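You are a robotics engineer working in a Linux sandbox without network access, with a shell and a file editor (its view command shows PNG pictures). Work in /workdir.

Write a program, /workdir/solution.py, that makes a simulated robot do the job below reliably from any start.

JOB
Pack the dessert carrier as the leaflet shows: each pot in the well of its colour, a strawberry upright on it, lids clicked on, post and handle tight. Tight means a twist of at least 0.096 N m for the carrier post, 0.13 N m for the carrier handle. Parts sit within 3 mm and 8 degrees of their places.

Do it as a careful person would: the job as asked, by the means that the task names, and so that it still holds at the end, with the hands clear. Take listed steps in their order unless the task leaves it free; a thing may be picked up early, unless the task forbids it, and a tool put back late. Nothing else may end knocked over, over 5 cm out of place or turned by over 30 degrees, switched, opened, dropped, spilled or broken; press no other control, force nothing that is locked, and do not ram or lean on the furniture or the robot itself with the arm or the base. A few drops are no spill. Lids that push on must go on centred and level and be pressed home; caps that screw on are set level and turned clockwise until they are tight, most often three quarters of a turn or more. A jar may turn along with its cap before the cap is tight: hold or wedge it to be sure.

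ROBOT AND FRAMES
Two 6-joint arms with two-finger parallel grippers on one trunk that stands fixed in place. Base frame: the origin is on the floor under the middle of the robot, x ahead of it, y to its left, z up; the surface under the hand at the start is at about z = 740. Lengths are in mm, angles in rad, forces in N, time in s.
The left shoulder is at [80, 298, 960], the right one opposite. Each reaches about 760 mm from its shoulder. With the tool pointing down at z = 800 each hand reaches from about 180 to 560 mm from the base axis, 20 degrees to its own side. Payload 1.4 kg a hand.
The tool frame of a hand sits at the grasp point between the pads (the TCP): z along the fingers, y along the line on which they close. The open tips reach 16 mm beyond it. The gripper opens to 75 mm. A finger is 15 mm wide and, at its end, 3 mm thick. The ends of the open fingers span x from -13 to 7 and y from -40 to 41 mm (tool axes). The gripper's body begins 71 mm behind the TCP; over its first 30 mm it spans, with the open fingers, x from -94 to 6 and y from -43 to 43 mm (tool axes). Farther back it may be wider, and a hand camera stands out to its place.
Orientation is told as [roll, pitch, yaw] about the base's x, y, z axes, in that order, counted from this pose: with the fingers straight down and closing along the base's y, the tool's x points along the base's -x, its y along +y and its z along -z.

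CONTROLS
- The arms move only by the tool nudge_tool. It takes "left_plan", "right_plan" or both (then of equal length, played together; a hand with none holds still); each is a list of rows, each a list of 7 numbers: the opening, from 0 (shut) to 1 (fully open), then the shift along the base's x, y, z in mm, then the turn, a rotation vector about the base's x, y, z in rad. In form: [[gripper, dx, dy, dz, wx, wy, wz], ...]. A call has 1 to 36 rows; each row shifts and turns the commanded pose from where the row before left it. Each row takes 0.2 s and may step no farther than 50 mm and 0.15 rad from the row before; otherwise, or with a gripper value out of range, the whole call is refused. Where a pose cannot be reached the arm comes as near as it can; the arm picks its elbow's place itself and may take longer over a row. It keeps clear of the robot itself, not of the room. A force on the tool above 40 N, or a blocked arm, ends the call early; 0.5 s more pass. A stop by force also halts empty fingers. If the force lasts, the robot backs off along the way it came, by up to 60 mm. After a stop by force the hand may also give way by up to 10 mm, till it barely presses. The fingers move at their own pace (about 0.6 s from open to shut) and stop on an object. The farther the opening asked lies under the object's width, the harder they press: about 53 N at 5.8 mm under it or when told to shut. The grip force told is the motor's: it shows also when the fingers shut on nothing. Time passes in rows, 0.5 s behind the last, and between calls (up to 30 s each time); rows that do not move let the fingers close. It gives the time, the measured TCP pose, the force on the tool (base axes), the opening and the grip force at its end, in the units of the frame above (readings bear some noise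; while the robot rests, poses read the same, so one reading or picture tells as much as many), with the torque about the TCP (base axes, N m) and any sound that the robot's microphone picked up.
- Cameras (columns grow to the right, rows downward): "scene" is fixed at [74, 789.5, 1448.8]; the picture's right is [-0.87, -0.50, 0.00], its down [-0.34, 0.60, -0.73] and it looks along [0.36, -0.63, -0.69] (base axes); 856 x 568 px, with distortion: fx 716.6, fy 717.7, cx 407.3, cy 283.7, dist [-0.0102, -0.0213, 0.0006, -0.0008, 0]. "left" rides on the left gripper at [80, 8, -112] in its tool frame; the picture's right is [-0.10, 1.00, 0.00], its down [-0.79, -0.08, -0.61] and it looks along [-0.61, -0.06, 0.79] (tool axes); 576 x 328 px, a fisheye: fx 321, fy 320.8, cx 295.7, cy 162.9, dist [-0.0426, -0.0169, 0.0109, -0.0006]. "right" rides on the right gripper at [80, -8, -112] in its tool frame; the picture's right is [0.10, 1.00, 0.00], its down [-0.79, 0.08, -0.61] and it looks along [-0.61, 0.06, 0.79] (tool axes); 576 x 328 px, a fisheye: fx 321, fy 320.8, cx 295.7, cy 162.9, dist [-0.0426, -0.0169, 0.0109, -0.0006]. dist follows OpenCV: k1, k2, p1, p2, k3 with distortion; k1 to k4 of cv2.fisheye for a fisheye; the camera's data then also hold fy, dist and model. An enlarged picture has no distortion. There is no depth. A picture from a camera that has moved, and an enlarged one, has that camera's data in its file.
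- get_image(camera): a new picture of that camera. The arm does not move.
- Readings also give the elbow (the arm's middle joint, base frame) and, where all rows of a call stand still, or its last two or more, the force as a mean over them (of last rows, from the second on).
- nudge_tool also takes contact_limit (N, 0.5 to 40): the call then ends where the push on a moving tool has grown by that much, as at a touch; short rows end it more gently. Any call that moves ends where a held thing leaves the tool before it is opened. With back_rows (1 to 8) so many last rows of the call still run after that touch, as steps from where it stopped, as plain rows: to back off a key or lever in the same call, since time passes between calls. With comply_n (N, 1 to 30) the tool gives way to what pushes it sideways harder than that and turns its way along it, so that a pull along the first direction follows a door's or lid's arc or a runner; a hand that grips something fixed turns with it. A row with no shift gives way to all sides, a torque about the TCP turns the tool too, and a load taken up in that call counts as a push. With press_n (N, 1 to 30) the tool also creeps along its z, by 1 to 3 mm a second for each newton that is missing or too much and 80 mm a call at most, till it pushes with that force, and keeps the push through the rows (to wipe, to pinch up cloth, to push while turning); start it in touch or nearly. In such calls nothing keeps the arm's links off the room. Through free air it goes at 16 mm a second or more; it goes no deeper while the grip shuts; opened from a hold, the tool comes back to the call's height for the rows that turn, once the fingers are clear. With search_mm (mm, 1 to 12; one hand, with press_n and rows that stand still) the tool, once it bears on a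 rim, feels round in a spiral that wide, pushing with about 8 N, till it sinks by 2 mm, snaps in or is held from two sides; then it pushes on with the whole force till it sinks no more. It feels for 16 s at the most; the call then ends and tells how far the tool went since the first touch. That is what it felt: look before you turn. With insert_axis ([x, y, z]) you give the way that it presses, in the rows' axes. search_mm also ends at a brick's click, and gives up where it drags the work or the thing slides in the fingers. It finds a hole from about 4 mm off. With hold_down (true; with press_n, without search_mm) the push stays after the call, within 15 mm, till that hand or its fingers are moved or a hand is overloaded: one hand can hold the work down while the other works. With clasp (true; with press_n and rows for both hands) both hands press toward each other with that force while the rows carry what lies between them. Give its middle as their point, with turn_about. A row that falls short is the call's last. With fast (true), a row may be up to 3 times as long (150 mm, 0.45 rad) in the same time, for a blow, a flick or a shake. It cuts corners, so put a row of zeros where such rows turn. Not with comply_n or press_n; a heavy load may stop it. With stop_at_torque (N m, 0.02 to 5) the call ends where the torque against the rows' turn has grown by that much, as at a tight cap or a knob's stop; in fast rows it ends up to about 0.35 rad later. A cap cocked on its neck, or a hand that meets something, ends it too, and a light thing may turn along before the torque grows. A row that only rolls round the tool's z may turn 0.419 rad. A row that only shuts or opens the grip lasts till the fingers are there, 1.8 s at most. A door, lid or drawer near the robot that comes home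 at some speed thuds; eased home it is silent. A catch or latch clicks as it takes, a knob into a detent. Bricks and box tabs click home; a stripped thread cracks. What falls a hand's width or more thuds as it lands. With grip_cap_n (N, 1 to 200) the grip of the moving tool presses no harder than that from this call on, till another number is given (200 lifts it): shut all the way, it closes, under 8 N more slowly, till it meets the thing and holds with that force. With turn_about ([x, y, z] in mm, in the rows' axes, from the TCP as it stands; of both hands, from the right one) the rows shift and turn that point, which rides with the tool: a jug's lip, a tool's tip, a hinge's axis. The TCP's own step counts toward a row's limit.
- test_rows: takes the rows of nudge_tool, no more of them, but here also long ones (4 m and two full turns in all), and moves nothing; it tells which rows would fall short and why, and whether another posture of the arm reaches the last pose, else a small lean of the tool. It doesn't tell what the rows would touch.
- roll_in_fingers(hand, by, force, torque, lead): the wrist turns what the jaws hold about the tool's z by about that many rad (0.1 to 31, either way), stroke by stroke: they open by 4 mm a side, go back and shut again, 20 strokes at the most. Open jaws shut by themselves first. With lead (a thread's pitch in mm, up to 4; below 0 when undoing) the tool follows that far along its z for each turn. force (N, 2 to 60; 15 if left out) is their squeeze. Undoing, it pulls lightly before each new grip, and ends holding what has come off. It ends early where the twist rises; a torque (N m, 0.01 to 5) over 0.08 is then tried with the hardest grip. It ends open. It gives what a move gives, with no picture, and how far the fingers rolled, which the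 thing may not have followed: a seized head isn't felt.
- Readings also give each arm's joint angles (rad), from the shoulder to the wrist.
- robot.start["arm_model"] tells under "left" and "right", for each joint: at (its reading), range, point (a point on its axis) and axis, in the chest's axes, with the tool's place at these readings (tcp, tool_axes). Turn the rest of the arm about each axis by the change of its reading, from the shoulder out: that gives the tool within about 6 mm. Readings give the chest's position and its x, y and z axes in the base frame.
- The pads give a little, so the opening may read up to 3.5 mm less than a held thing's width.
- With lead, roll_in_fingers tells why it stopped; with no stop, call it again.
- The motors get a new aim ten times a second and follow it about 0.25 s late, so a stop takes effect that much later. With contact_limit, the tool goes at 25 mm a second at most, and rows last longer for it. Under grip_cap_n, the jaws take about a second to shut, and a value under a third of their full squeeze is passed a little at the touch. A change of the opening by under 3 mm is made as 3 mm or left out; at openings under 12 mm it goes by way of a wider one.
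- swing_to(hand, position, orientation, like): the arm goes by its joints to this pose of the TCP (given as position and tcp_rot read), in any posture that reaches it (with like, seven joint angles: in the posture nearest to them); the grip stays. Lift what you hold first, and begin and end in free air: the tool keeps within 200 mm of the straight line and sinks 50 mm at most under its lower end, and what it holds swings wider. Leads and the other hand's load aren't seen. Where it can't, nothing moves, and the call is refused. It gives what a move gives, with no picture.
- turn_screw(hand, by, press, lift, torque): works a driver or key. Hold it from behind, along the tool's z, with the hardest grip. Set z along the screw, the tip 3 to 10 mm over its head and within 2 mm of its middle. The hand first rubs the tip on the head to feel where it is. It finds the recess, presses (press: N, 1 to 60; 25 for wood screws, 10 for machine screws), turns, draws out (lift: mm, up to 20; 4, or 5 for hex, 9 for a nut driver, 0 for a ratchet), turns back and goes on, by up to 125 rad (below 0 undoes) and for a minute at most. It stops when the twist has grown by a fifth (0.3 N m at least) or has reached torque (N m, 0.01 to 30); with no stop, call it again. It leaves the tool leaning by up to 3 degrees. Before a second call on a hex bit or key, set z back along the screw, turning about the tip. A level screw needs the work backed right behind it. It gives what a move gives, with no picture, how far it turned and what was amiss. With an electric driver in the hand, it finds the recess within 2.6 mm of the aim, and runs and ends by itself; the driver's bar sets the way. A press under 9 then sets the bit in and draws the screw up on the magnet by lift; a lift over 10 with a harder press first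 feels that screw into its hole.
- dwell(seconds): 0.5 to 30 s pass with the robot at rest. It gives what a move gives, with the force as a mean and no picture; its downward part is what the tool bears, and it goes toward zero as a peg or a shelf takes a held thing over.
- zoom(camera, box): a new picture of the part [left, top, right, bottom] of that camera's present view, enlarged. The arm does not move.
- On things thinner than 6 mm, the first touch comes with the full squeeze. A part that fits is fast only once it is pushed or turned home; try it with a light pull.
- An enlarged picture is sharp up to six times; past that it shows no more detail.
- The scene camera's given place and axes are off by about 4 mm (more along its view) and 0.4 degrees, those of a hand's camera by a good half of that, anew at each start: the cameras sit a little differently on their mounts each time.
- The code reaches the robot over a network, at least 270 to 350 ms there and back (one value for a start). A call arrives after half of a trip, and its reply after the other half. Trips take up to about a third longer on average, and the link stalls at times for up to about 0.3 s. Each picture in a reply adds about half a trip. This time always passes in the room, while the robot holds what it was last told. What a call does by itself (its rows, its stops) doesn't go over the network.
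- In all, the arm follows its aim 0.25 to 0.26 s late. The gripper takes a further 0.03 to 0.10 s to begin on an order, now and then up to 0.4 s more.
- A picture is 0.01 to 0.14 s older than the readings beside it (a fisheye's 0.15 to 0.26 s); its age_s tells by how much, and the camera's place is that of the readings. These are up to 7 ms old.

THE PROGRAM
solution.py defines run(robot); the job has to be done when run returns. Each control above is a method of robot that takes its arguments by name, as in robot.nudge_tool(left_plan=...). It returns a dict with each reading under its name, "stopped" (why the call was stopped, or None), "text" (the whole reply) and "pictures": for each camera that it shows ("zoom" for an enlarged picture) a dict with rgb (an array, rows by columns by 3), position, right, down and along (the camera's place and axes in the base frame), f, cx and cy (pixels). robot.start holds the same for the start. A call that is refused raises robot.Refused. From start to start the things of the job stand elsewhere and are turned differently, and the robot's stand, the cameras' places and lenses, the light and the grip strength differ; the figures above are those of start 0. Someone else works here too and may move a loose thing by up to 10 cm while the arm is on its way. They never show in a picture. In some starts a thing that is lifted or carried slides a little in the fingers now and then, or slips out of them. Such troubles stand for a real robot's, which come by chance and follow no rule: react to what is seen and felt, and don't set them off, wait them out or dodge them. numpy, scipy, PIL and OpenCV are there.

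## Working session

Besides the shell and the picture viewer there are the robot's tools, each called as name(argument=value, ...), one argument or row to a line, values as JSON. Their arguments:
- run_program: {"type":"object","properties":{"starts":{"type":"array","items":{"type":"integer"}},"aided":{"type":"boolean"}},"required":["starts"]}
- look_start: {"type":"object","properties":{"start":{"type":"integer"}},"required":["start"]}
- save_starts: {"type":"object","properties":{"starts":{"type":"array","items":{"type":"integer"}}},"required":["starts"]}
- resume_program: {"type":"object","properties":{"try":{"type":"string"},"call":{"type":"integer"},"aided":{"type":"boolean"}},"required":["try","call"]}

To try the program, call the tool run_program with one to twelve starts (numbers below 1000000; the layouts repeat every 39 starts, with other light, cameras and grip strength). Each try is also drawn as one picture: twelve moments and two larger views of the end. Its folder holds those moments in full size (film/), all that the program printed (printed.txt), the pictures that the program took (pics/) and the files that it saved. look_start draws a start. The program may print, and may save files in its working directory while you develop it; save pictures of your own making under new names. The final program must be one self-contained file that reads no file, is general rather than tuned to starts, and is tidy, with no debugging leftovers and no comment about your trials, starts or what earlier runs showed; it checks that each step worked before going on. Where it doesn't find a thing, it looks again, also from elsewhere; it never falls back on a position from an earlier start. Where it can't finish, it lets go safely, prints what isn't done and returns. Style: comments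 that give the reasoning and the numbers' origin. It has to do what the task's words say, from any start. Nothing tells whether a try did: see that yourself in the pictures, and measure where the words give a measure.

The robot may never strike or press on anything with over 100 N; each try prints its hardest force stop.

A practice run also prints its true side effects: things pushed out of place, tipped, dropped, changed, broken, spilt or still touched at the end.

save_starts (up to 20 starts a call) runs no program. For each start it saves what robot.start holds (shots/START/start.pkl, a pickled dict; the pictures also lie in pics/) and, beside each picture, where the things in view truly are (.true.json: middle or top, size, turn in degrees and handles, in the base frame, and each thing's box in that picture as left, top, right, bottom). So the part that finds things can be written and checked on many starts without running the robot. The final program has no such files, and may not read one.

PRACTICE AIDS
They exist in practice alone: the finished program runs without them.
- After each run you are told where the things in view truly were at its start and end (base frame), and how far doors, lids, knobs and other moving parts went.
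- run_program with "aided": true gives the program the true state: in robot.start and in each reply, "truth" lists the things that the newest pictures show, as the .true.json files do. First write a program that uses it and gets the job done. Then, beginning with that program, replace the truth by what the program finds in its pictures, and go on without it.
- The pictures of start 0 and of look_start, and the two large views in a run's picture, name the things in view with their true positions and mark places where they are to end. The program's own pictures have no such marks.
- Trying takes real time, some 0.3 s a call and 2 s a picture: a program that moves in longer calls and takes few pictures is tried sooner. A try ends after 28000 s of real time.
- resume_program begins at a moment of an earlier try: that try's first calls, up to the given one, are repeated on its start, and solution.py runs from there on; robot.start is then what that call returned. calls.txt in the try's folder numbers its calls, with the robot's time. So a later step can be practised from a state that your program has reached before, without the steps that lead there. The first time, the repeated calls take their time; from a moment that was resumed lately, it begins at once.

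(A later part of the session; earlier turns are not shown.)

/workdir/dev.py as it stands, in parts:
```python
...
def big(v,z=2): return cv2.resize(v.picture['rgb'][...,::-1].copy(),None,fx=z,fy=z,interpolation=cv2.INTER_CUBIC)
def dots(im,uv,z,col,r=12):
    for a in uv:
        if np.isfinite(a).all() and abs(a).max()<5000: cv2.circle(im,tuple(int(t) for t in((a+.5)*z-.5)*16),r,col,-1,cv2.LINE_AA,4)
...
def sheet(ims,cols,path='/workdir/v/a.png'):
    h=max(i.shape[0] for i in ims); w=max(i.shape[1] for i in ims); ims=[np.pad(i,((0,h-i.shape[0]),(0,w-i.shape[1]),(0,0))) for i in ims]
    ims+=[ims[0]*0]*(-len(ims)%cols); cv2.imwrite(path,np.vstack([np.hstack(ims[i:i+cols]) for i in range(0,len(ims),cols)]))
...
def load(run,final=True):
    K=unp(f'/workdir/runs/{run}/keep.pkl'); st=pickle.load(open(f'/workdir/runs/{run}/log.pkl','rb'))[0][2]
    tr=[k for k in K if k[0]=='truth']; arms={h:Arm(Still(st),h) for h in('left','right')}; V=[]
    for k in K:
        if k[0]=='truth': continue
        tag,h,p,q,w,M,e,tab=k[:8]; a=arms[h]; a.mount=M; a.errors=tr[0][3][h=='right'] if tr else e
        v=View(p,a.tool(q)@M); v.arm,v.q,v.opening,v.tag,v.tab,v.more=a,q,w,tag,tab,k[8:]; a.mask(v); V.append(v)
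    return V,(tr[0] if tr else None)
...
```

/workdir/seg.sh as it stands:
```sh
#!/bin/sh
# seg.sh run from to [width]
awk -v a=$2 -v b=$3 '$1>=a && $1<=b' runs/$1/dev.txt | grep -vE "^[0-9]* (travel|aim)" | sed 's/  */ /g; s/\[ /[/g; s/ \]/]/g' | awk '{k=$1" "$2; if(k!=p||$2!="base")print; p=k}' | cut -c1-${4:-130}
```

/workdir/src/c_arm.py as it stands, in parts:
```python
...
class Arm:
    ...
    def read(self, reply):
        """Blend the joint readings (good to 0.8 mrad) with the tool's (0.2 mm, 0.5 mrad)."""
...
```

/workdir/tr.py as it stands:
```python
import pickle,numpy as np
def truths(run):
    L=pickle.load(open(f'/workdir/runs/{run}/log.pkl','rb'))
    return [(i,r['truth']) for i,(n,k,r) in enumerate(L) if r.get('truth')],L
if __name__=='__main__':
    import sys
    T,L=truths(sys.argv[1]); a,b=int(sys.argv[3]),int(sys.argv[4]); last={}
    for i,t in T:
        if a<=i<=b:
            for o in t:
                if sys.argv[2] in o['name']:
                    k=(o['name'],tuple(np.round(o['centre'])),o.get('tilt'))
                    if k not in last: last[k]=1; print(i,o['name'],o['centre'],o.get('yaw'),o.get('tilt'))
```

run_program(
  starts=[338,340,342,343,344,345,347,348,349,350],
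  aided=true,
)

```text
start 338: the program ran to its end; ended at 2546 s after 1170 calls; force stops 0; side effects: none; picture: runs/049_start338/film.png
truly, at the start (base frame, mm): carrier base middle [469.0, 92.0, 754.0], turned -90.0 degrees; strawberry fluff pot middle [505.0, 248.0, 770.0], turned 123.0 degrees; small strawberry middle [534.0, 463.0, 755.0], turned -117.0 degrees; lemon fluff pot middle [320.0, 182.0, 770.0], turned -143.0 degrees; small strawberry middle [593.0, 258.0, 755.0], turned 73.0 degrees; chocolate fluff pot middle [434.0, 336.0, 770.0], turned 3.0 degrees; small strawberry middle [634.0, 155.0, 755.0], turned -77.0 degrees; blueberry fluff pot middle [607.0, 401.0, 770.0], turned -89.0 degrees; small strawberry middle [283.0, 342.0, 755.0], turned 29.0 degrees; cool pack middle [606.0, 511.0, 774.0], turned 113.0 degrees; keeper disc middle [567.0, -106.0, 749.0], turned 88.0 degrees; dome lid middle [315.0, -2.0, 759.0], turned -30.0 degrees; dome lid middle [334.0, -118.0, 759.0], turned 42.0 degrees; dome lid middle [433.0, -86.0, 759.0], turned -94.0 degrees; dome lid middle [359.0, -347.0, 759.0], turned -88.0 degrees; carrier post middle [318.0, -260.0, 808.0], turned -91.0 degrees
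truly, at the end (base frame, mm): carrier base middle [469.0, 91.0, 754.0], turned -90.0 degrees; strawberry fluff pot middle [422.0, 139.0, 785.0], turned 92.0 degrees; lemon fluff pot middle [422.0, 44.0, 785.0], turned -163.0 degrees; chocolate fluff pot middle [515.0, 44.0, 785.0], turned -16.0 degrees; small strawberry middle [513.0, 44.0, 822.0], turned -22.0 degrees; blueberry fluff pot middle [516.0, 139.0, 785.0], turned 159.0 degrees; small strawberry middle [423.0, 44.0, 822.0], turned 30.0 degrees; cool pack middle [468.0, 92.0, 789.0], turned 34.0 degrees; keeper disc middle [468.0, 91.0, 855.0], turned 106.0 degrees; dome lid middle [422.0, 139.0, 826.0], turned -21.0 degrees; dome lid middle [422.0, 44.0, 826.0], turned 123.0 degrees; dome lid middle [515.0, 44.0, 826.0], turned -38.0 degrees; carrier handle middle [469.0, 91.0, 886.0], turned -162.0 degrees; fruit slate middle [344.0, 375.0, 743.0], turned -90.0 degrees; drying board middle [388.0, -260.0, 750.0], turned -91.0 degrees
T 665 the right arm did not get to its goal
T 1096 the handle does not come tight
The carrier is packed.
real 2834 cpu 196 calls 1171 MB 353

start 340: the program ran to its end; ended at 2052 s after 913 calls; force stops 0; side effects: none; picture: runs/049_start340/film.png
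truly, at the start (base frame, mm): carrier base middle [482.0, 88.0, 754.0], turned -97.0 degrees; strawberry fluff pot middle [496.0, 269.0, 770.0], turned 127.0 degrees; small strawberry middle [455.0, 525.0, 755.0], turned -117.0 degrees; lemon fluff pot middle [312.0, 193.0, 770.0], turned -163.0 degrees; small strawberry middle [723.0, 416.0, 755.0], turned -151.0 degrees; chocolate fluff pot middle [640.0, 316.0, 770.0], turned -163.0 degrees; small strawberry middle [328.0, 55.0, 755.0], turned -127.0 degrees; blueberry fluff pot middle [512.0, 432.0, 770.0], turned 86.0 degrees; small strawberry middle [286.0, 407.0, 761.0], turned 9.0 degrees; cool pack middle [663.0, 189.0, 774.0], turned -22.0 degrees; keeper disc middle [593.0, -117.0, 749.0], turned -92.0 degrees; dome lid middle [302.0, -45.0, 759.0], turned 52.0 degrees; dome lid middle [432.0, -392.0, 759.0], turned 140.0 degrees; dome lid middle [442.0, -162.0, 759.0], turned -162.0 degrees; dome lid middle [326.0, -166.0, 759.0], turned 179.0 degrees; carrier post middle [344.0, -270.0, 808.0], turned -90.0 degrees
truly, at the end (base frame, mm): carrier base middle [456.0, 63.0, 754.0], turned -97.0 degrees; strawberry fluff pot middle [415.0, 115.0, 785.0], turned 90.0 degrees; small strawberry middle [405.0, 22.0, 822.0], turned -117.0 degrees; lemon fluff pot middle [404.0, 22.0, 785.0], turned -110.0 degrees; small strawberry middle [497.0, 9.0, 822.0], turned -164.0 degrees; chocolate fluff pot middle [498.0, 11.0, 785.0], turned 161.0 degrees; small strawberry middle [508.0, 105.0, 822.0], turned 106.0 degrees; blueberry fluff pot middle [509.0, 105.0, 785.0], turned 68.0 degrees; cool pack middle [456.0, 63.0, 789.0], turned -29.0 degrees; keeper disc middle [456.0, 63.0, 855.0], turned -68.0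 degrees; dome lid middle [415.0, 115.0, 826.0], turned 65.0 degrees; dome lid middle [498.0, 11.0, 826.0], turned -127.0 degrees; dome lid middle [404.0, 22.0, 826.0], turned -139.0 degrees; dome lid middle [509.0, 105.0, 826.0], turned 143.0 degrees; carrier handle middle [456.0, 63.0, 891.0], turned 111.0 degrees; fruit slate middle [316.0, 363.0, 743.0], turned -86.0 degrees
T 785 the carrier base is not where it was
T 817 the carrier base is not where it was
T 849 the carrier base is not where it was
T 881 the carrier base is not where it was
T 913 the carrier base is not where it was
Stopped because the carrier base is not where it was. Not done: tighten the handle; draw the hands back.
real 2187 cpu 237 calls 914 MB 372

start 342: the program ran to its end; ended at 2118 s after 926 calls; force stops 0; side effects: none; picture: runs/049_start342/film.png
truly, at the start (base frame, mm): carrier base middle [429.0, 33.0, 754.0], turned -91.0 degrees; strawberry fluff pot middle [378.0, 553.0, 770.0], turned -102.0 degrees; small strawberry middle [356.0, 477.0, 755.0], turned 144.0 degrees; lemon fluff pot middle [654.0, 370.0, 770.0], turned 11.0 degrees; small strawberry middle [410.0, 403.0, 755.0], turned 19.0 degrees; chocolate fluff pot middle [568.0, 207.0, 770.0], turned 136.0 degrees; small strawberry middle [410.0, 264.0, 755.0], turned 166.0 degrees; blueberry fluff pot middle [425.0, 184.0, 770.0], turned -24.0 degrees; small strawberry middle [550.0, 409.0, 755.0], turned 1.0 degrees; cool pack middle [475.0, 508.0, 774.0], turned -125.0 degrees; keeper disc middle [536.0, -165.0, 749.0], turned -89.0 degrees; dome lid middle [275.0, 55.0, 759.0], turned 6.0 degrees; dome lid middle [380.0, -428.0, 759.0], turned -19.0 degrees; dome lid middle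 [350.0, -144.0, 759.0], turned -111.0 degrees; dome lid middle [270.0, -37.0, 759.0], turned -21.0 degrees; carrier post middle [294.0, -320.0, 808.0], turned -90.0 degrees
truly, at the end (base frame, mm): carrier base middle [429.0, 32.0, 754.0], turned -91.0 degrees; strawberry fluff pot middle [382.0, 81.0, 785.0], turned 177.0 degrees; small strawberry middle [382.0, 81.0, 822.0], turned 77.0 degrees; lemon fluff pot middle [380.0, -14.0, 785.0], turned 11.0 degrees; small strawberry middle [382.0, -14.0, 822.0], turned 45.0 degrees; chocolate fluff pot middle [474.0, -15.0, 785.0], turned 125.0 degrees; blueberry fluff pot middle [478.0, 79.0, 785.0], turned -127.0 degrees; small strawberry middle [474.0, -15.0, 822.0], turned -21.0 degrees; cool pack middle [428.0, 33.0, 789.0], turned 174.0 degrees; keeper disc middle [429.0, 32.0, 855.0], turned -71.0 degrees; dome lid middle [478.0, 79.0, 826.0], turned 6.0 degrees; dome lid middle [380.0, -14.0, 826.0], turned 40.0 degrees; dome lid middle [474.0, -15.0, 826.0], turned -52.0 degrees; dome lid middle [382.0, 81.0, 826.0], turned 0.0 degrees; carrier handle middle [429.0, 32.0, 886.0], turned 176.0 degrees; fruit slate middle [294.0, 325.0, 743.0], turned -90.0 degrees
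The carrier is packed.
real 2449 cpu 132 calls 927 MB 272

start 343: the program ran to its end; ended at 1229 s after 529 calls; force stops 0; side effects: none; picture: runs/049_start343/film.png
truly, at the start (base frame, mm): carrier base middle [443.0, 61.0, 754.0], turned -91.0 degrees; strawberry fluff pot middle [453.0, 261.0, 770.0], turned -105.0 degrees; small strawberry middle [281.0, 489.0, 755.0], turned -116.0 degrees; lemon fluff pot middle [442.0, 365.0, 770.0], turned 100.0 degrees; small strawberry middle [298.0, 144.0, 755.0], turned -36.0 degrees; chocolate fluff pot middle [597.0, 159.0, 770.0], turned 24.0 degrees; small strawberry middle [369.0, 202.0, 755.0], turned -82.0 degrees; blueberry fluff pot middle [628.0, 277.0, 770.0], turned -15.0 degrees; small strawberry middle [213.0, 306.0, 755.0], turned -139.0 degrees; cool pack middle [397.0, 477.0, 774.0], turned 30.0 degrees; keeper disc middle [532.0, -157.0, 749.0], turned -87.0 degrees; dome lid middle [277.0, 47.0, 759.0], turned -59.0 degrees; dome lid middle [584.0, -310.0, 759.0], turned 62.0 degrees; dome lid middle [383.0, -111.0, 759.0], turned 27.0 degrees; dome lid middle [289.0, -161.0, 759.0], turned -91.0 degrees; carrier post middle [287.0, -324.0, 808.0], turned -85.0 degrees
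truly, at the end (base frame, mm): carrier base middle [443.0, 62.0, 754.0], turned -91.0 degrees; strawberry fluff pot middle [396.0, 110.0, 785.0], turned -136.0 degrees; small strawberry middle [396.0, 15.0, 822.0], turned -122.0 degrees; lemon fluff pot middle [394.0, 15.0, 785.0], turned 129.0 degrees; small strawberry middle [490.0, 108.0, 822.0], turned -22.0 degrees; chocolate fluff pot middle [489.0, 14.0, 785.0], turned -17.0 degrees; small strawberry middle [398.0, 109.0, 822.0], turned -119.0 degrees; blueberry fluff pot middle [491.0, 108.0, 785.0], turned -117.0 degrees; small strawberry middle [213.0, 306.0, 755.0], turned -139.0 degrees; cool pack middle [442.0, 62.0, 789.0], turned -32.0 degrees; keeper disc middle [532.0, -157.0, 749.0], turned -87.0 degrees; dome lid middle [277.0, 47.0, 759.0], turned -59.0 degrees; dome lid middle [584.0, -310.0, 759.0], turned 62.0 degrees; dome lid middle [383.0, -111.0, 759.0], turned 27.0 degrees; dome lid middle [289.0, -161.0, 759.0], turned -91.0 degrees; carrier post middle [443.0, 62.0, 816.0], turned 65.0 degrees
T 411 the right arm did not get to its goal
T 444 the right arm did not get to its goal
T 476 the right arm did not get to its goal
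T 495 the right arm did not get to its goal
T 527 the right arm did not get to its goal
Stopped because the right arm did not get to its goal. Not done: put a strawberry on the brown pot; click a lid onto the yellow pot; click a lid onto the pink pot; click a lid onto the purple pot; click a lid onto the brown pot; put the keeper disc on; put the handle on; tighten the handle; draw the hands back.
real 1299 cpu 132 calls 528 MB 290

start 344: the program ran to its end; ended at 2344 s after 1027 calls; force stops 0; side effects: none; picture: runs/049_start344/film.png
truly, at the start (base frame, mm): carrier base middle [524.0, 50.0, 754.0], turned -90.0 degrees; strawberry fluff pot middle [561.0, 221.0, 770.0], turned 43.0 degrees; small strawberry middle [481.0, 412.0, 755.0], turned 0.0 degrees; lemon fluff pot middle [578.0, 323.0, 770.0], turned -71.0 degrees; small strawberry middle [358.0, 105.0, 755.0], turned 54.0 degrees; chocolate fluff pot middle [687.0, 13.0, 770.0], turned -109.0 degrees; small strawberry middle [338.0, 459.0, 755.0], turned 38.0 degrees; blueberry fluff pot middle [407.0, 528.0, 770.0], turned -171.0 degrees; small strawberry middle [670.0, 329.0, 755.0], turned -177.0 degrees; cool pack middle [683.0, 187.0, 774.0], turned -9.0 degrees; keeper disc middle [650.0, -166.0, 749.0], turned -92.0 degrees; dome lid middle [399.0, -135.0, 759.0], turned 17.0 degrees; dome lid middle [502.0, -213.0, 759.0], turned 162.0 degrees; dome lid middle [363.0, -3.0, 759.0], turned 144.0 degrees; dome lid middle [650.0, -309.0, 759.0], turned 3.0 degrees; carrier post middle [394.0, -320.0, 808.0], turned -90.0 degrees
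truly, at the end (base frame, mm): carrier base middle [399.0, 4.0, 754.0], turned -91.0 degrees; strawberry fluff pot middle [352.0, 51.0, 785.0], turned 12.0 degrees; small strawberry middle [353.0, 52.0, 822.0], turned -68.0 degrees; lemon fluff pot middle [351.0, -43.0, 785.0], turned -41.0 degrees; small strawberry middle [351.0, -43.0, 822.0], turned 61.0 degrees; chocolate fluff pot middle [445.0, -44.0, 785.0], turned -141.0 degrees; blueberry fluff pot middle [446.0, 51.0, 785.0], turned 38.0 degrees; small strawberry middle [446.0, -45.0, 822.0], turned -178.0 degrees; cool pack middle [399.0, 4.0, 789.0], turned -80.0 degrees; keeper disc middle [400.0, 4.0, 855.0], turned -95.0 degrees; dome lid middle [446.0, 51.0, 826.0], turned -95.0 degrees; dome lid middle [351.0, -43.0, 826.0], turned -169.0 degrees; dome lid middle [352.0, 51.0, 826.0], turned 94.0 degrees; dome lid middle [445.0, -44.0, 826.0], turned 104.0 degrees; carrier handle middle [399.0, 4.0, 886.0], turned 72.0 degrees; fruit slate middle [394.0, 325.0, 743.0], turned -90.0 degrees
The carrier is packed.
real 2648 cpu 127 calls 1028 MB 278

start 345: the program ran to its end; ended at 2616 s after 1202 calls; force stops 0; side effects: none; picture: runs/049_start345/film.png
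truly, at the start (base frame, mm): carrier base middle [626.0, 54.0, 754.0], turned -88.0 degrees; strawberry fluff pot middle [377.0, 128.0, 770.0], turned -20.0 degrees; small strawberry middle [496.0, 521.0, 755.0], turned 134.0 degrees; lemon fluff pot middle [536.0, 347.0, 770.0], turned -4.0 degrees; small strawberry middle [432.0, 487.0, 755.0], turned -163.0 degrees; chocolate fluff pot middle [551.0, 254.0, 770.0], turned -26.0 degrees; small strawberry middle [488.0, 449.0, 755.0], turned 148.0 degrees; blueberry fluff pot middle [675.0, 278.0, 770.0], turned 98.0 degrees; small strawberry middle [465.0, 119.0, 755.0], turned -156.0 degrees; cool pack middle [629.0, 409.0, 774.0], turned -67.0 degrees; keeper disc middle [648.0, -209.0, 749.0], turned -73.0 degrees; dome lid middle [460.0, 15.0, 759.0], turned 10.0 degrees; dome lid middle [370.0, 31.0, 759.0], turned -111.0 degrees; dome lid middle [375.0, -139.0, 759.0], turned -112.0 degrees; dome lid middle [467.0, -232.0, 759.0], turned -101.0 degrees; carrier post middle [389.0, -364.0, 808.0], turned -90.0 degrees
truly, at the end (base frame, mm): carrier base middle [406.0, 11.0, 754.0], turned -89.0 degrees; strawberry fluff pot middle [358.0, 58.0, 785.0], turned -59.0 degrees; small strawberry middle [453.0, -35.0, 822.0], turned 56.0 degrees; lemon fluff pot middle [360.0, -37.0, 785.0], turned 31.0 degrees; small strawberry middle [358.0, 57.0, 822.0], turned 129.0 degrees; chocolate fluff pot middle [454.0, -35.0, 785.0], turned -54.0 degrees; small strawberry middle [361.0, -38.0, 822.0], turned 174.0 degrees; cool pack middle [406.0, 12.0, 789.0], turned -117.0 degrees; keeper disc middle [406.0, 11.0, 855.0], turned -42.0 degrees; dome lid middle [358.0, 58.0, 826.0], turned 11.0 degrees;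 dome lid middle [454.0, -35.0, 826.0], turned -21.0 degrees; dome lid middle [360.0, -37.0, 826.0], turned -69.0 degrees; carrier handle middle [406.0, 11.0, 886.0], turned -174.0 degrees; fruit slate middle [394.0, 325.0, 743.0], turned -90.0 degrees; drying board middle [459.0, -365.0, 750.0], turned -90.0 degrees
T 1069 the handle does not come tight
The carrier is packed.
real 2889 cpu 164 calls 1203 MB 322

start 347: the program ran to its end; ended at 2237 s after 1023 calls; force stops 0; side effects: none; picture: runs/049_start347/film.png
truly, at the start (base frame, mm): carrier base middle [511.0, 102.0, 754.0], turned -86.0 degrees; strawberry fluff pot middle [687.0, 387.0, 770.0], turned 91.0 degrees; small strawberry middle [367.0, 224.0, 755.0], turned 44.0 degrees; lemon fluff pot middle [676.0, 147.0, 770.0], turned -128.0 degrees; small strawberry middle [727.0, 476.0, 755.0], turned -169.0 degrees; chocolate fluff pot middle [662.0, 259.0, 770.0], turned -74.0 degrees; small strawberry middle [523.0, 370.0, 755.0], turned -87.0 degrees; blueberry fluff pot middle [560.0, 454.0, 770.0], turned 38.0 degrees; small strawberry middle [531.0, 530.0, 755.0], turned 172.0 degrees; cool pack middle [384.0, 537.0, 774.0], turned 118.0 degrees; keeper disc middle [607.0, -108.0, 749.0], turned -88.0 degrees; dome lid middle [440.0, -56.0, 759.0], turned -29.0 degrees; dome lid middle [358.0, -171.0, 759.0], turned 32.0 degrees; dome lid middle [361.0, 102.0, 759.0], turned -1.0 degrees; dome lid middle [671.0, -302.0, 759.0], turned -65.0 degrees; carrier post middle [386.0, -276.0, 808.0], turned -107.0 degrees
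truly, at the end (base frame, mm): carrier base middle [414.0, 90.0, 754.0], turned -86.0 degrees; strawberry fluff pot middle [363.0, 133.0, 785.0], turned 46.0 degrees; small strawberry middle [372.0, 38.0, 822.0], turned 11.0 degrees; lemon fluff pot middle [370.0, 39.0, 785.0], turned -84.0 degrees; small strawberry middle [466.0, 47.0, 822.0], turned -123.0 degrees; chocolate fluff pot middle [465.0, 47.0, 785.0], turned -130.0 degrees; small strawberry middle [364.0, 132.0, 822.0], turned -131.0 degrees; cool pack middle [414.0, 90.0, 789.0], turned 43.0 degrees; keeper disc middle [414.0, 90.0, 855.0], turned -55.0 degrees; dome lid middle [370.0, 39.0, 826.0], turned 57.0 degrees; dome lid middle [363.0, 133.0, 826.0], turned -19.0 degrees; dome lid middle [465.0, 47.0, 826.0], turned 8.0 degrees; carrier handle middle [414.0, 90.0, 886.0], turned -153.0 degrees; fruit slate middle [394.0, 375.0, 743.0], turned -90.0 degrees; drying board middle [452.0, -297.0, 750.0], turned -107.0 degrees
T 613 the lid does not click on
T 846 the handle has not caught its thread
The carrier is packed.
real 2475 cpu 150 calls 1024 MB 321

start 348: the program ran to its end; ended at 2997 s after 1326 calls; force stops 0; side effects: none; picture: runs/049_start348/film.png
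truly, at the start (base frame, mm): carrier base middle [474.0, 0.0, 754.0], turned -90.0 degrees; strawberry fluff pot middle [551.0, 148.0, 770.0], turned -12.0 degrees; small strawberry middle [289.0, 104.0, 755.0], turned 104.0 degrees; lemon fluff pot middle [496.0, 235.0, 770.0], turned -104.0 degrees; small strawberry middle [399.0, 493.0, 755.0], turned 78.0 degrees; chocolate fluff pot middle [631.0, 62.0, 770.0], turned -34.0 degrees; small strawberry middle [312.0, 33.0, 755.0], turned -14.0 degrees; blueberry fluff pot middle [692.0, 283.0, 770.0], turned 124.0 degrees; small strawberry middle [440.0, 137.0, 755.0], turned 57.0 degrees; cool pack middle [489.0, 426.0, 774.0], turned 50.0 degrees; keeper disc middle [584.0, -224.0, 749.0], turned 179.0 degrees; dome lid middle [388.0, -302.0, 759.0], turned 108.0 degrees; dome lid middle [612.0, -393.0, 759.0], turned 154.0 degrees; dome lid middle [400.0, -211.0, 759.0], turned -105.0 degrees; dome lid middle [325.0, -98.0, 759.0], turned 4.0 degrees; carrier post middle [314.0, -403.0, 808.0], turned -90.0 degrees
truly, at the end (base frame, mm): carrier base middle [436.0, -24.0, 754.0], turned -90.0 degrees; strawberry fluff pot middle [388.0, 23.0, 785.0], turned -33.0 degrees; small strawberry middle [388.0, -70.0, 822.0], turned 81.0 degrees; lemon fluff pot middle [388.0, -71.0, 785.0], turned -64.0 degrees; chocolate fluff pot middle [482.0, -71.0, 785.0], turned -165.0 degrees; small strawberry middle [482.0, -71.0, 822.0], turned -35.0 degrees; small strawberry middle [389.0, 23.0, 822.0], turned 39.0 degrees; cool pack middle [435.0, -23.0, 789.0], turned -9.0 degrees; keeper disc middle [435.0, -24.0, 855.0], turned -152.0 degrees; dome lid middle [388.0, -71.0, 826.0], turned 147.0 degrees;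 dome lid middle [482.0, -71.0, 826.0], turned -96.0 degrees; dome lid middle [483.0, 23.0, 826.0], turned -118.0 degrees; dome lid middle [388.0, 23.0, 826.0], turned -60.0 degrees; carrier handle middle [436.0, -24.0, 886.0], turned 74.0 degrees; drying board middle [384.0, -403.0, 750.0], turned -90.0 degrees; fruit slate middle [344.0, 275.0, 743.0], turned -90.0 degrees
T 353 the right arm did not get to its goal
T 504 no brown pot is to be seen
T 773 the right arm did not get to its goal
The carrier is packed.
real 3249 cpu 232 calls 1327 MB 331

start 349: the program ran to its end; ended at 2214 s after 1026 calls; force stops 0; side effects: none; picture: runs/049_start349/film.png
truly, at the start (base frame, mm): carrier base middle [465.0, 32.0, 754.0], turned 88.0 degrees; strawberry fluff pot middle [454.0, 197.0, 770.0], turned 94.0 degrees; small strawberry middle [482.0, 349.0, 755.0], turned -83.0 degrees; lemon fluff pot middle [476.0, 422.0, 770.0], turned -114.0 degrees; small strawberry middle [339.0, 518.0, 755.0], turned -174.0 degrees; chocolate fluff pot middle [540.0, 241.0, 770.0], turned -52.0 degrees; small strawberry middle [429.0, 311.0, 755.0], turned 27.0 degrees; blueberry fluff pot middle [476.0, 544.0, 770.0], turned 29.0 degrees; small strawberry middle [321.0, 65.0, 755.0], turned -148.0 degrees; cool pack middle [605.0, 347.0, 774.0], turned 175.0 degrees; keeper disc middle [594.0, -172.0, 749.0], turned -91.0 degrees; dome lid middle [619.0, -340.0, 759.0], turned -62.0 degrees; dome lid middle [308.0, -8.0, 759.0], turned 107.0 degrees; dome lid middle [347.0, -148.0, 759.0], turned 162.0 degrees; dome lid middle [436.0, -138.0, 759.0], turned -84.0 degrees; carrier post middle [347.0, -311.0, 808.0], turned -91.0 degrees
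truly, at the end (base frame, mm): carrier base middle [451.0, 46.0, 754.0], turned 88.0 degrees; strawberry fluff pot middle [495.0, -2.0, 785.0], turned 92.0 degrees; small strawberry middle [401.0, 1.0, 822.0], turned -47.0 degrees; lemon fluff pot middle [499.0, 92.0, 785.0], turned -117.0 degrees; small strawberry middle [500.0, 91.0, 822.0], turned 86.0 degrees; chocolate fluff pot middle [405.0, 95.0, 785.0], turned -85.0 degrees; small strawberry middle [495.0, -3.0, 822.0], turned 27.0 degrees; blueberry fluff pot middle [401.0, 1.0, 785.0], turned 37.0 degrees; small strawberry middle [405.0, 95.0, 822.0], turned -61.0 degrees; cool pack middle [450.0, 47.0, 789.0], turned 142.0 degrees; keeper disc middle [450.0, 47.0, 855.0], turned -70.0 degrees; dome lid middle [405.0, 95.0, 826.0], turned -65.0 degrees; dome lid middle [401.0, 1.0, 826.0], turned 136.0 degrees; dome lid middle [499.0, 92.0, 826.0], turned 130.0 degrees; dome lid middle [495.0, -2.0, 826.0], turned -107.0 degrees; carrier handle middle [451.0, 46.0, 886.0], turned 173.0 degrees
T 551 the lid does not click on
The carrier is packed.
real 2454 cpu 148 calls 1027 MB 307

start 350: the program ran to its end; ended at 2179 s after 956 calls; force stops 0; side effects: none; picture: runs/049_start350/film.png
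truly, at the start (base frame, mm): carrier base middle [424.0, -100.0, 754.0], turned -90.0 degrees; strawberry fluff pot middle [505.0, 161.0, 770.0], turned 10.0 degrees; small strawberry middle [425.0, 375.0, 755.0], turned -113.0 degrees; lemon fluff pot middle [582.0, -42.0, 770.0], turned -128.0 degrees; small strawberry middle [403.0, 121.0, 755.0], turned -126.0 degrees; chocolate fluff pot middle [658.0, 201.0, 770.0], turned 22.0 degrees; small strawberry middle [311.0, 366.0, 755.0], turned -140.0 degrees; blueberry fluff pot middle [522.0, 49.0, 770.0], turned 102.0 degrees; small strawberry middle [445.0, 56.0, 755.0], turned 162.0 degrees; cool pack middle [415.0, 293.0, 774.0], turned 23.0 degrees; keeper disc middle [534.0, -344.0, 749.0], turned -92.0 degrees; dome lid middle [291.0, -283.0, 759.0], turned -167.0 degrees; dome lid middle [353.0, -384.0, 759.0], turned -101.0 degrees; dome lid middle [381.0, -284.0, 759.0], turned -79.0 degrees; dome lid middle [270.0, -95.0, 759.0], turned 55.0 degrees; carrier post middle [386.0, -492.0, 808.0], turned -103.0 degrees
truly, at the end (base frame, mm): carrier base middle [424.0, -100.0, 754.0], turned -90.0 degrees; strawberry fluff pot middle [377.0, -52.0, 785.0], turned -20.0 degrees; small strawberry middle [377.0, -53.0, 822.0], turned -178.0 degrees; lemon fluff pot middle [376.0, -147.0, 785.0], turned -88.0 degrees; chocolate fluff pot middle [470.0, -148.0, 785.0], turned 62.0 degrees; small strawberry middle [472.0, -147.0, 822.0], turned 92.0 degrees; blueberry fluff pot middle [471.0, -53.0, 785.0], turned 31.0 degrees; small strawberry middle [376.0, -148.0, 822.0], turned 165.0 degrees; cool pack middle [424.0, -101.0, 789.0], turned -27.0 degrees; keeper disc middle [423.0, -101.0, 855.0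], turned -55.0 degrees; dome lid middle [470.0, -148.0, 826.0], turned -108.0 degrees; dome lid middle [471.0, -53.0, 826.0], turned -90.0 degrees; dome lid middle [376.0, -147.0, 826.0], turned -38.0 degrees; dome lid middle [377.0, -52.0, 826.0], turned 94.0 degrees; carrier handle middle [424.0, -100.0, 886.0], turned 95.0 degrees; drying board middle [455.0, -507.0, 750.0], turned -103.0 degrees
T 694 the handle has not caught its thread
The carrier is packed.
real 2350 cpu 128 calls 957 MB 280
```

```bash
cd /workdir; ./seg.sh 049_start343 395 445 170 | grep -v ' aim ' | head -70; sed -n '405,416p' runs/049_start343/calls.txt | cut -c1-260
```

```text
399 dip [0. 0.] [-0.1 -0.17 -1.17 -0.21 -0.15 -0.03] [-1.33 0.45 2.34]
400 base 0.6 181 [-0.17 0.05 0.11 -0.07 -0.13 0.01] [0.23 0.33 0.36 0.23 0.14 0.17]
400 centre 0.78 21 [-0.45 -0.19 -0.] [0.04 -0.31 -1.01]
404 base 0.65 242 [-0.07 -0.19 0.32 -0. -0.11 -0.01] [0.22 0.41 0.5 0.26 0.15 0.17]
404 CHECK strawberry 0.88 35 [-0.41 0.33 -0.01 -0.01 -0.01 0.]
406 base 0.78 90 [1.63 0.89 -0.46 -0.08 -0.13 -0.22] [0.6 0.41 0.84 0.25 0.27 0.31]
406 SECOND 7 0.9 72 [-0.58 -0.02 -0.13] [-0.58 -0.01 -0.13] -4.628845777543068
406 CKPT put a strawberry on the purple pot None
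408 SHORT h, approached as far as the arm can: row 19 (row 19: the arm would meet the robot's body; short by 23.0 mm and 0.035 rad
410 TROUBLE the right arm did not get to its goal
440 base 0.73 24 [0.12 -2.58 0.32 -0.01 0.02 -0.31] [2.41 1.46 2.6 0.45 0.45 1.26]
441 SHORT h, approached as far as the arm can: row 13 (row 13: the arm would meet the robot's body; short by 14.0 mm and 0.017 rad
443 TROUBLE the right arm did not get to its goal
405 931.8 s nudge_tool
406 932.1 s get_image
407 937.5 s nudge_tool
408 942.2 s nudge_tool
409 943.3 s swing_to
410 944.4 s swing_to
411 949.9 s nudge_tool
412 953.2 s nudge_tool
413 953.5 s get_image
414 956.8 s nudge_tool
415 957.2 s get_image
416 960.3 s nudge_tool
```

```bash
cd /workdir && ./seg.sh 049_start340 735 822 170 | grep -v ' aim ' | head -90; python3 tr.py 049_start340 'carrier base' 0 913
```

```text
736 base 0.83 116 [1.15 -3.15 2.2 -0.23 -0.07 -0.11] [0.6 0.77 0.8 0.34 0.23 0.48]
736 hover handle [1.15 -3.15 0. 0. 0. -0.11]
738 near 0.88 46 [0.03 1.39 0.84 -0.01 -0. -0.08]
742 grip handle 20.6 40.0 -0.1 [0.33 0.17 -0.33 0.03 0.17 0.03]
743 turn 10 True [-0.56 -0.24 -0.42 0.11 0.09 -10.33] [-3.11 0.53 2.96] [0.02 -0.12 0.03] 20.6 [0.02, -0.12, 0.03] [-10.1 37.65 -1.26 2.05 14.27 -10.23]
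746 plan handle [453.82 61.65 864.3] 12.0 1 0.55 18
749 base 0.59 62 [-1.37 2.1 2.05 0.03 0.06 -0.07] [0.88 1.47 1.01 0.41 0.29 0.79]
749 hover handle [-1.37 2.1 0. 0. 0. -0.07]
751 near 0.23 12 [0.31 -0.1 -0.24 -0. 0. -0.08]
752 plan handle [452.45 63.75 864.3] 12.5 1 1.08 18
754 base 0.54 197 [0.29 0.75 1.65 0.14 -0.09 -0.03] [0.44 1.03 0.63 0.29 0.21 0.33]
754 hover handle [0.29 0.75 0. 0. 0. -0.03]
756 near 0.41 29 [1.71 0.88 1.94 -0.01 0.01 0.3]
760 grip handle 19.2 37.5 0.3 [-0.63 -1.12 -1.15 -0.31 0.19 0.12]
761 STOPPED nudge_tool stopped in row 27 (right hand): the torque grew by the amount asked; the commanded pose is now the measured one
763 turn 90 False [3.37 -2.61 -0.06 -0.07 -0.11 -51.91] [-1.7 -0.5 1.2] [0.14 0.08 0.] 19.2 [0.12, 0.08, -0.04] [-2.09 -2.79 3.7 -2.8 -5.32 -3.94]
766 plan handle [452.74 64.5 864.3] 2.6 0 0.4 18
769 base 0.45 48 [0.94 -0. 1.64 -0.1 -0.03 -0.05] [1.17 0.64 0.81 0.39 0.44 0.81]
769 hover handle [0.94 -0. 0. 0. 0. -0.05]
771 near 0.0 0 [0.63 0.12 0.47 0. -0. -0.01]
772 plan handle [453.68 64.5 864.3] 6.1 0 0.4 18
774 base 0.44 44 [0.42 -0.47 1.69 -0.07 -0.02 -0.06] [1.22 0.64 0.86 0.39 0.43 0.75]
774 hover handle [0.42 -0.47 0. 0. 0. -0.06]
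776 near 0.0 0 [-0.6 2.16 0. -0.01 -0.01 -0.33]
777 plan handle [454.1 64.03 864.3] 6.8 0 0.8 18
779 base 0.5 94 [0.91 -0.16 2.36 -0.09 -0.04 0.41] [1.01 0.51 0.63 0.29 0.37 0.5]
779 hover handle [0.91 -0.16 0. 0. 0. 0.41]
781 near 0.24 14 [0.54 1.67 2.15 0. -0.02 0.01]
782 plan handle [455.01 63.87 864.3] 10.1 0 0.4 18
784 base 0.37 38 [-0.56 0.78 1.54 -0.01 0.02 -0.35] [1.32 0.64 0.81 0.4 0.42 0.8]
784 TROUBLE the carrier base is not where it was
813 base 0.87 41 [2.78 -1.43 1.85 0.04 0.02 -0.19] [2.42 1.07 2.38 0.38 0.43 0.9]
813 plan handle [453.58 65.29 864.3] 10.1 0 0.4 18
816 base 0.38 40 [1.01 -0.64 1.35 0.01 0.04 0.08] [1.43 0.67 0.91 0.41 0.41 0.83]
816 TROUBLE the carrier base is not where it was
0 carrier base [482.0, 88.0, 754.0] -97.0 0
58 carrier base [456.0, 63.0, 754.0] -97.0 0
```

```bash
cd /workdir && ./seg.sh 049_start340 660 745 150 | grep -v ' aim ' | head -70; python3 tr.py 049_start340 'handle' 650 913; cat > t_h1.py <<'EOF'
exec(open('dev.py').read())
V,_=load(sys.argv[1]); ims=[]
for v in V:
    n,tag=v.tag.split(' ',1)
    if int(n) in map(int,sys.argv[2:]) and tag.split()[0] in('base','near','held','check'):
        im=big(v,1)
        for s in v.more[-1] if tag.split()[0] in('base',) else v.more[1]: dots(im,s[2],1,(0,0,255),14)
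        cv2.putText(im,v.tag,(5,15),0,.5,(0,255,255),1); ims.append(im)
sheet(ims,3)
EOF
python3 t_h1.py 049_start340 736 738 749 751 756 769 771 781 784
```

```text
663 dip [0. 0.] [-1.46 -1.4 15.67 -1.19 1.29 0.05] [-0.08 0.53 -0.16]
664 lower [-1.35 -1.04 3.28 -1.25 1.49 0.1] [-0.98 -1.15 9.28]
668 CHECK keeper disc 0.88 66 [-0.5 0.89 2.24 -0.19 -0.16 0.]
668 CKPT put the keeper disc on None
668 plan handle [597.49 -278.15 740.42] 1.3 1 0.55 1
670 hover handle [0.73 2.65 0.81 0. -0.02 0.23]
672 near 0.9 69 [-2.72 -1.48 2.64 0.03 -0.03 -0.15]
676 grip handle 17.5 35.2 -0.1 [-0.21 -0.03 -0.45 -0.15 0.01 0.1]
678 held handle 0.98 60 [0.57 -0.15 -1.33 0.02 0.44 -0.25] 0
678 meeting [[0.44 0.87 -0.24 300.]
682 offer 1.0 36 [-3.05 -4.27 2.02 0.06 0.03 0.27]
684 near 1.0 30 [-0.71 -0.32 -1.49 0.02 -0.04 0.02]
688 grip handle 20.6 39.2 0.0 [-0.06 -0. -0.29 0.11 -0.02 0.03]
692 uses [[5.91 6.3 100. 100. 2.62 1.99 1.74 1.72 1.73 1.74 1.74 1.75]
692 place handle 0.3 1 [292. 20.]
694 held handle 0.9 26 [-0.28 -0.1 -0.45 0.01 -0.32 -0.15] 0
697 dip [0. 0.] [0.87 -0.84 0.89 -0.21 -0.09 -0.02] [-1.16 1.57 3.49]
700 plan handle [292.87 19.16 740.] 2.2 0 0.4 0
702 hover handle [1.92 -1.76 0.18 -0.01 -0.01 0.03]
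704 near 1.0 42 [-0.22 0.36 0.22 -0.03 -0.02 0.06]
708 grip handle 19.9 37.7 -0.2 [-0.53 0.45 -0.84 0.17 -0.09 -0.12]
709 put 2.0 31
711 held handle 1.0 20 [-0.67 0.03 -0.21 -0.01 -0.48 -0.02] 0
711 base 0.7 185 [1.04 -0.55 1.58 -0.23 -0.04 0.27] [0.62 0.39 0.54 0.22 0.27 0.21]
715 dip [0. 0.] [0.37 1.85 3.86 1.13 0.76 -0.01] [-0.43 0.43 3.]
716 lower [0.32 1.76 3.8 1.1 0.77 -0.02] [1.14 -0.33 5.24]
718 turn 130 True [-1.42 -1.57 -0.78 -0.49 -0.13 -130.27] [-4.22 0.94 2.34] [0.02 -0.26 0.04] 19.9 [0.02, -0.26, 0.04] [-12.56 33.5 11.94 1.97 -2.11 -
719 pull 2.7 3.2 [0.63 -1.28 -2.61]
722 CKPT put the handle on 1549.7
722 plan handle [454.63 63.51 864.3] 4.8 1 0.55 18
725 base 0.43 44 [-1.69 1.02 1.59 -0.01 -0.09 0.22] [1.05 1.82 1.38 0.44 0.37 0.76]
725 hover handle [-1.69 1.02 0. 0. 0. 0.22]
727 near 0.24 13 [0.13 0.41 0.28 -0. 0. -0.18]
728 plan handle [452.93 64.54 864.3] 8.7 1 0.55 18
730 base 0.49 50 [-0.27 0.26 1.49 0.02 -0.03 -0.12] [1.02 1.82 1.36 0.44 0.35 0.75]
730 hover handle [-0.27 0.26 0. 0. 0. -0.12]
732 near 0.31 17 [0.18 0.57 0.68 0. 0. -0.18]
733 plan handle [452.67 64.8 864.3] 9.7 0 -0.33 18
736 base 0.83 116 [1.15 -3.15 2.2 -0.23 -0.07 -0.11] [0.6 0.77 0.8 0.34 0.23 0.48]
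736 hover handle [1.15 -3.15 0. 0. 0. -0.11]
738 near 0.88 46 [0.03 1.39 0.84 -0.01 -0. -0.08]
742 grip handle 20.6 40.0 -0.1 [0.33 0.17 -0.33 0.03 0.17 0.03]
743 turn 10 True [-0.56 -0.24 -0.42 0.11 0.09 -10.33] [-3.11 0.53 2.96] [0.02 -0.12 0.03] 20.6 [0.02, -0.12, 0.03] [-10.1 37.65 -1.26 2.05 14.27 -10.2
```

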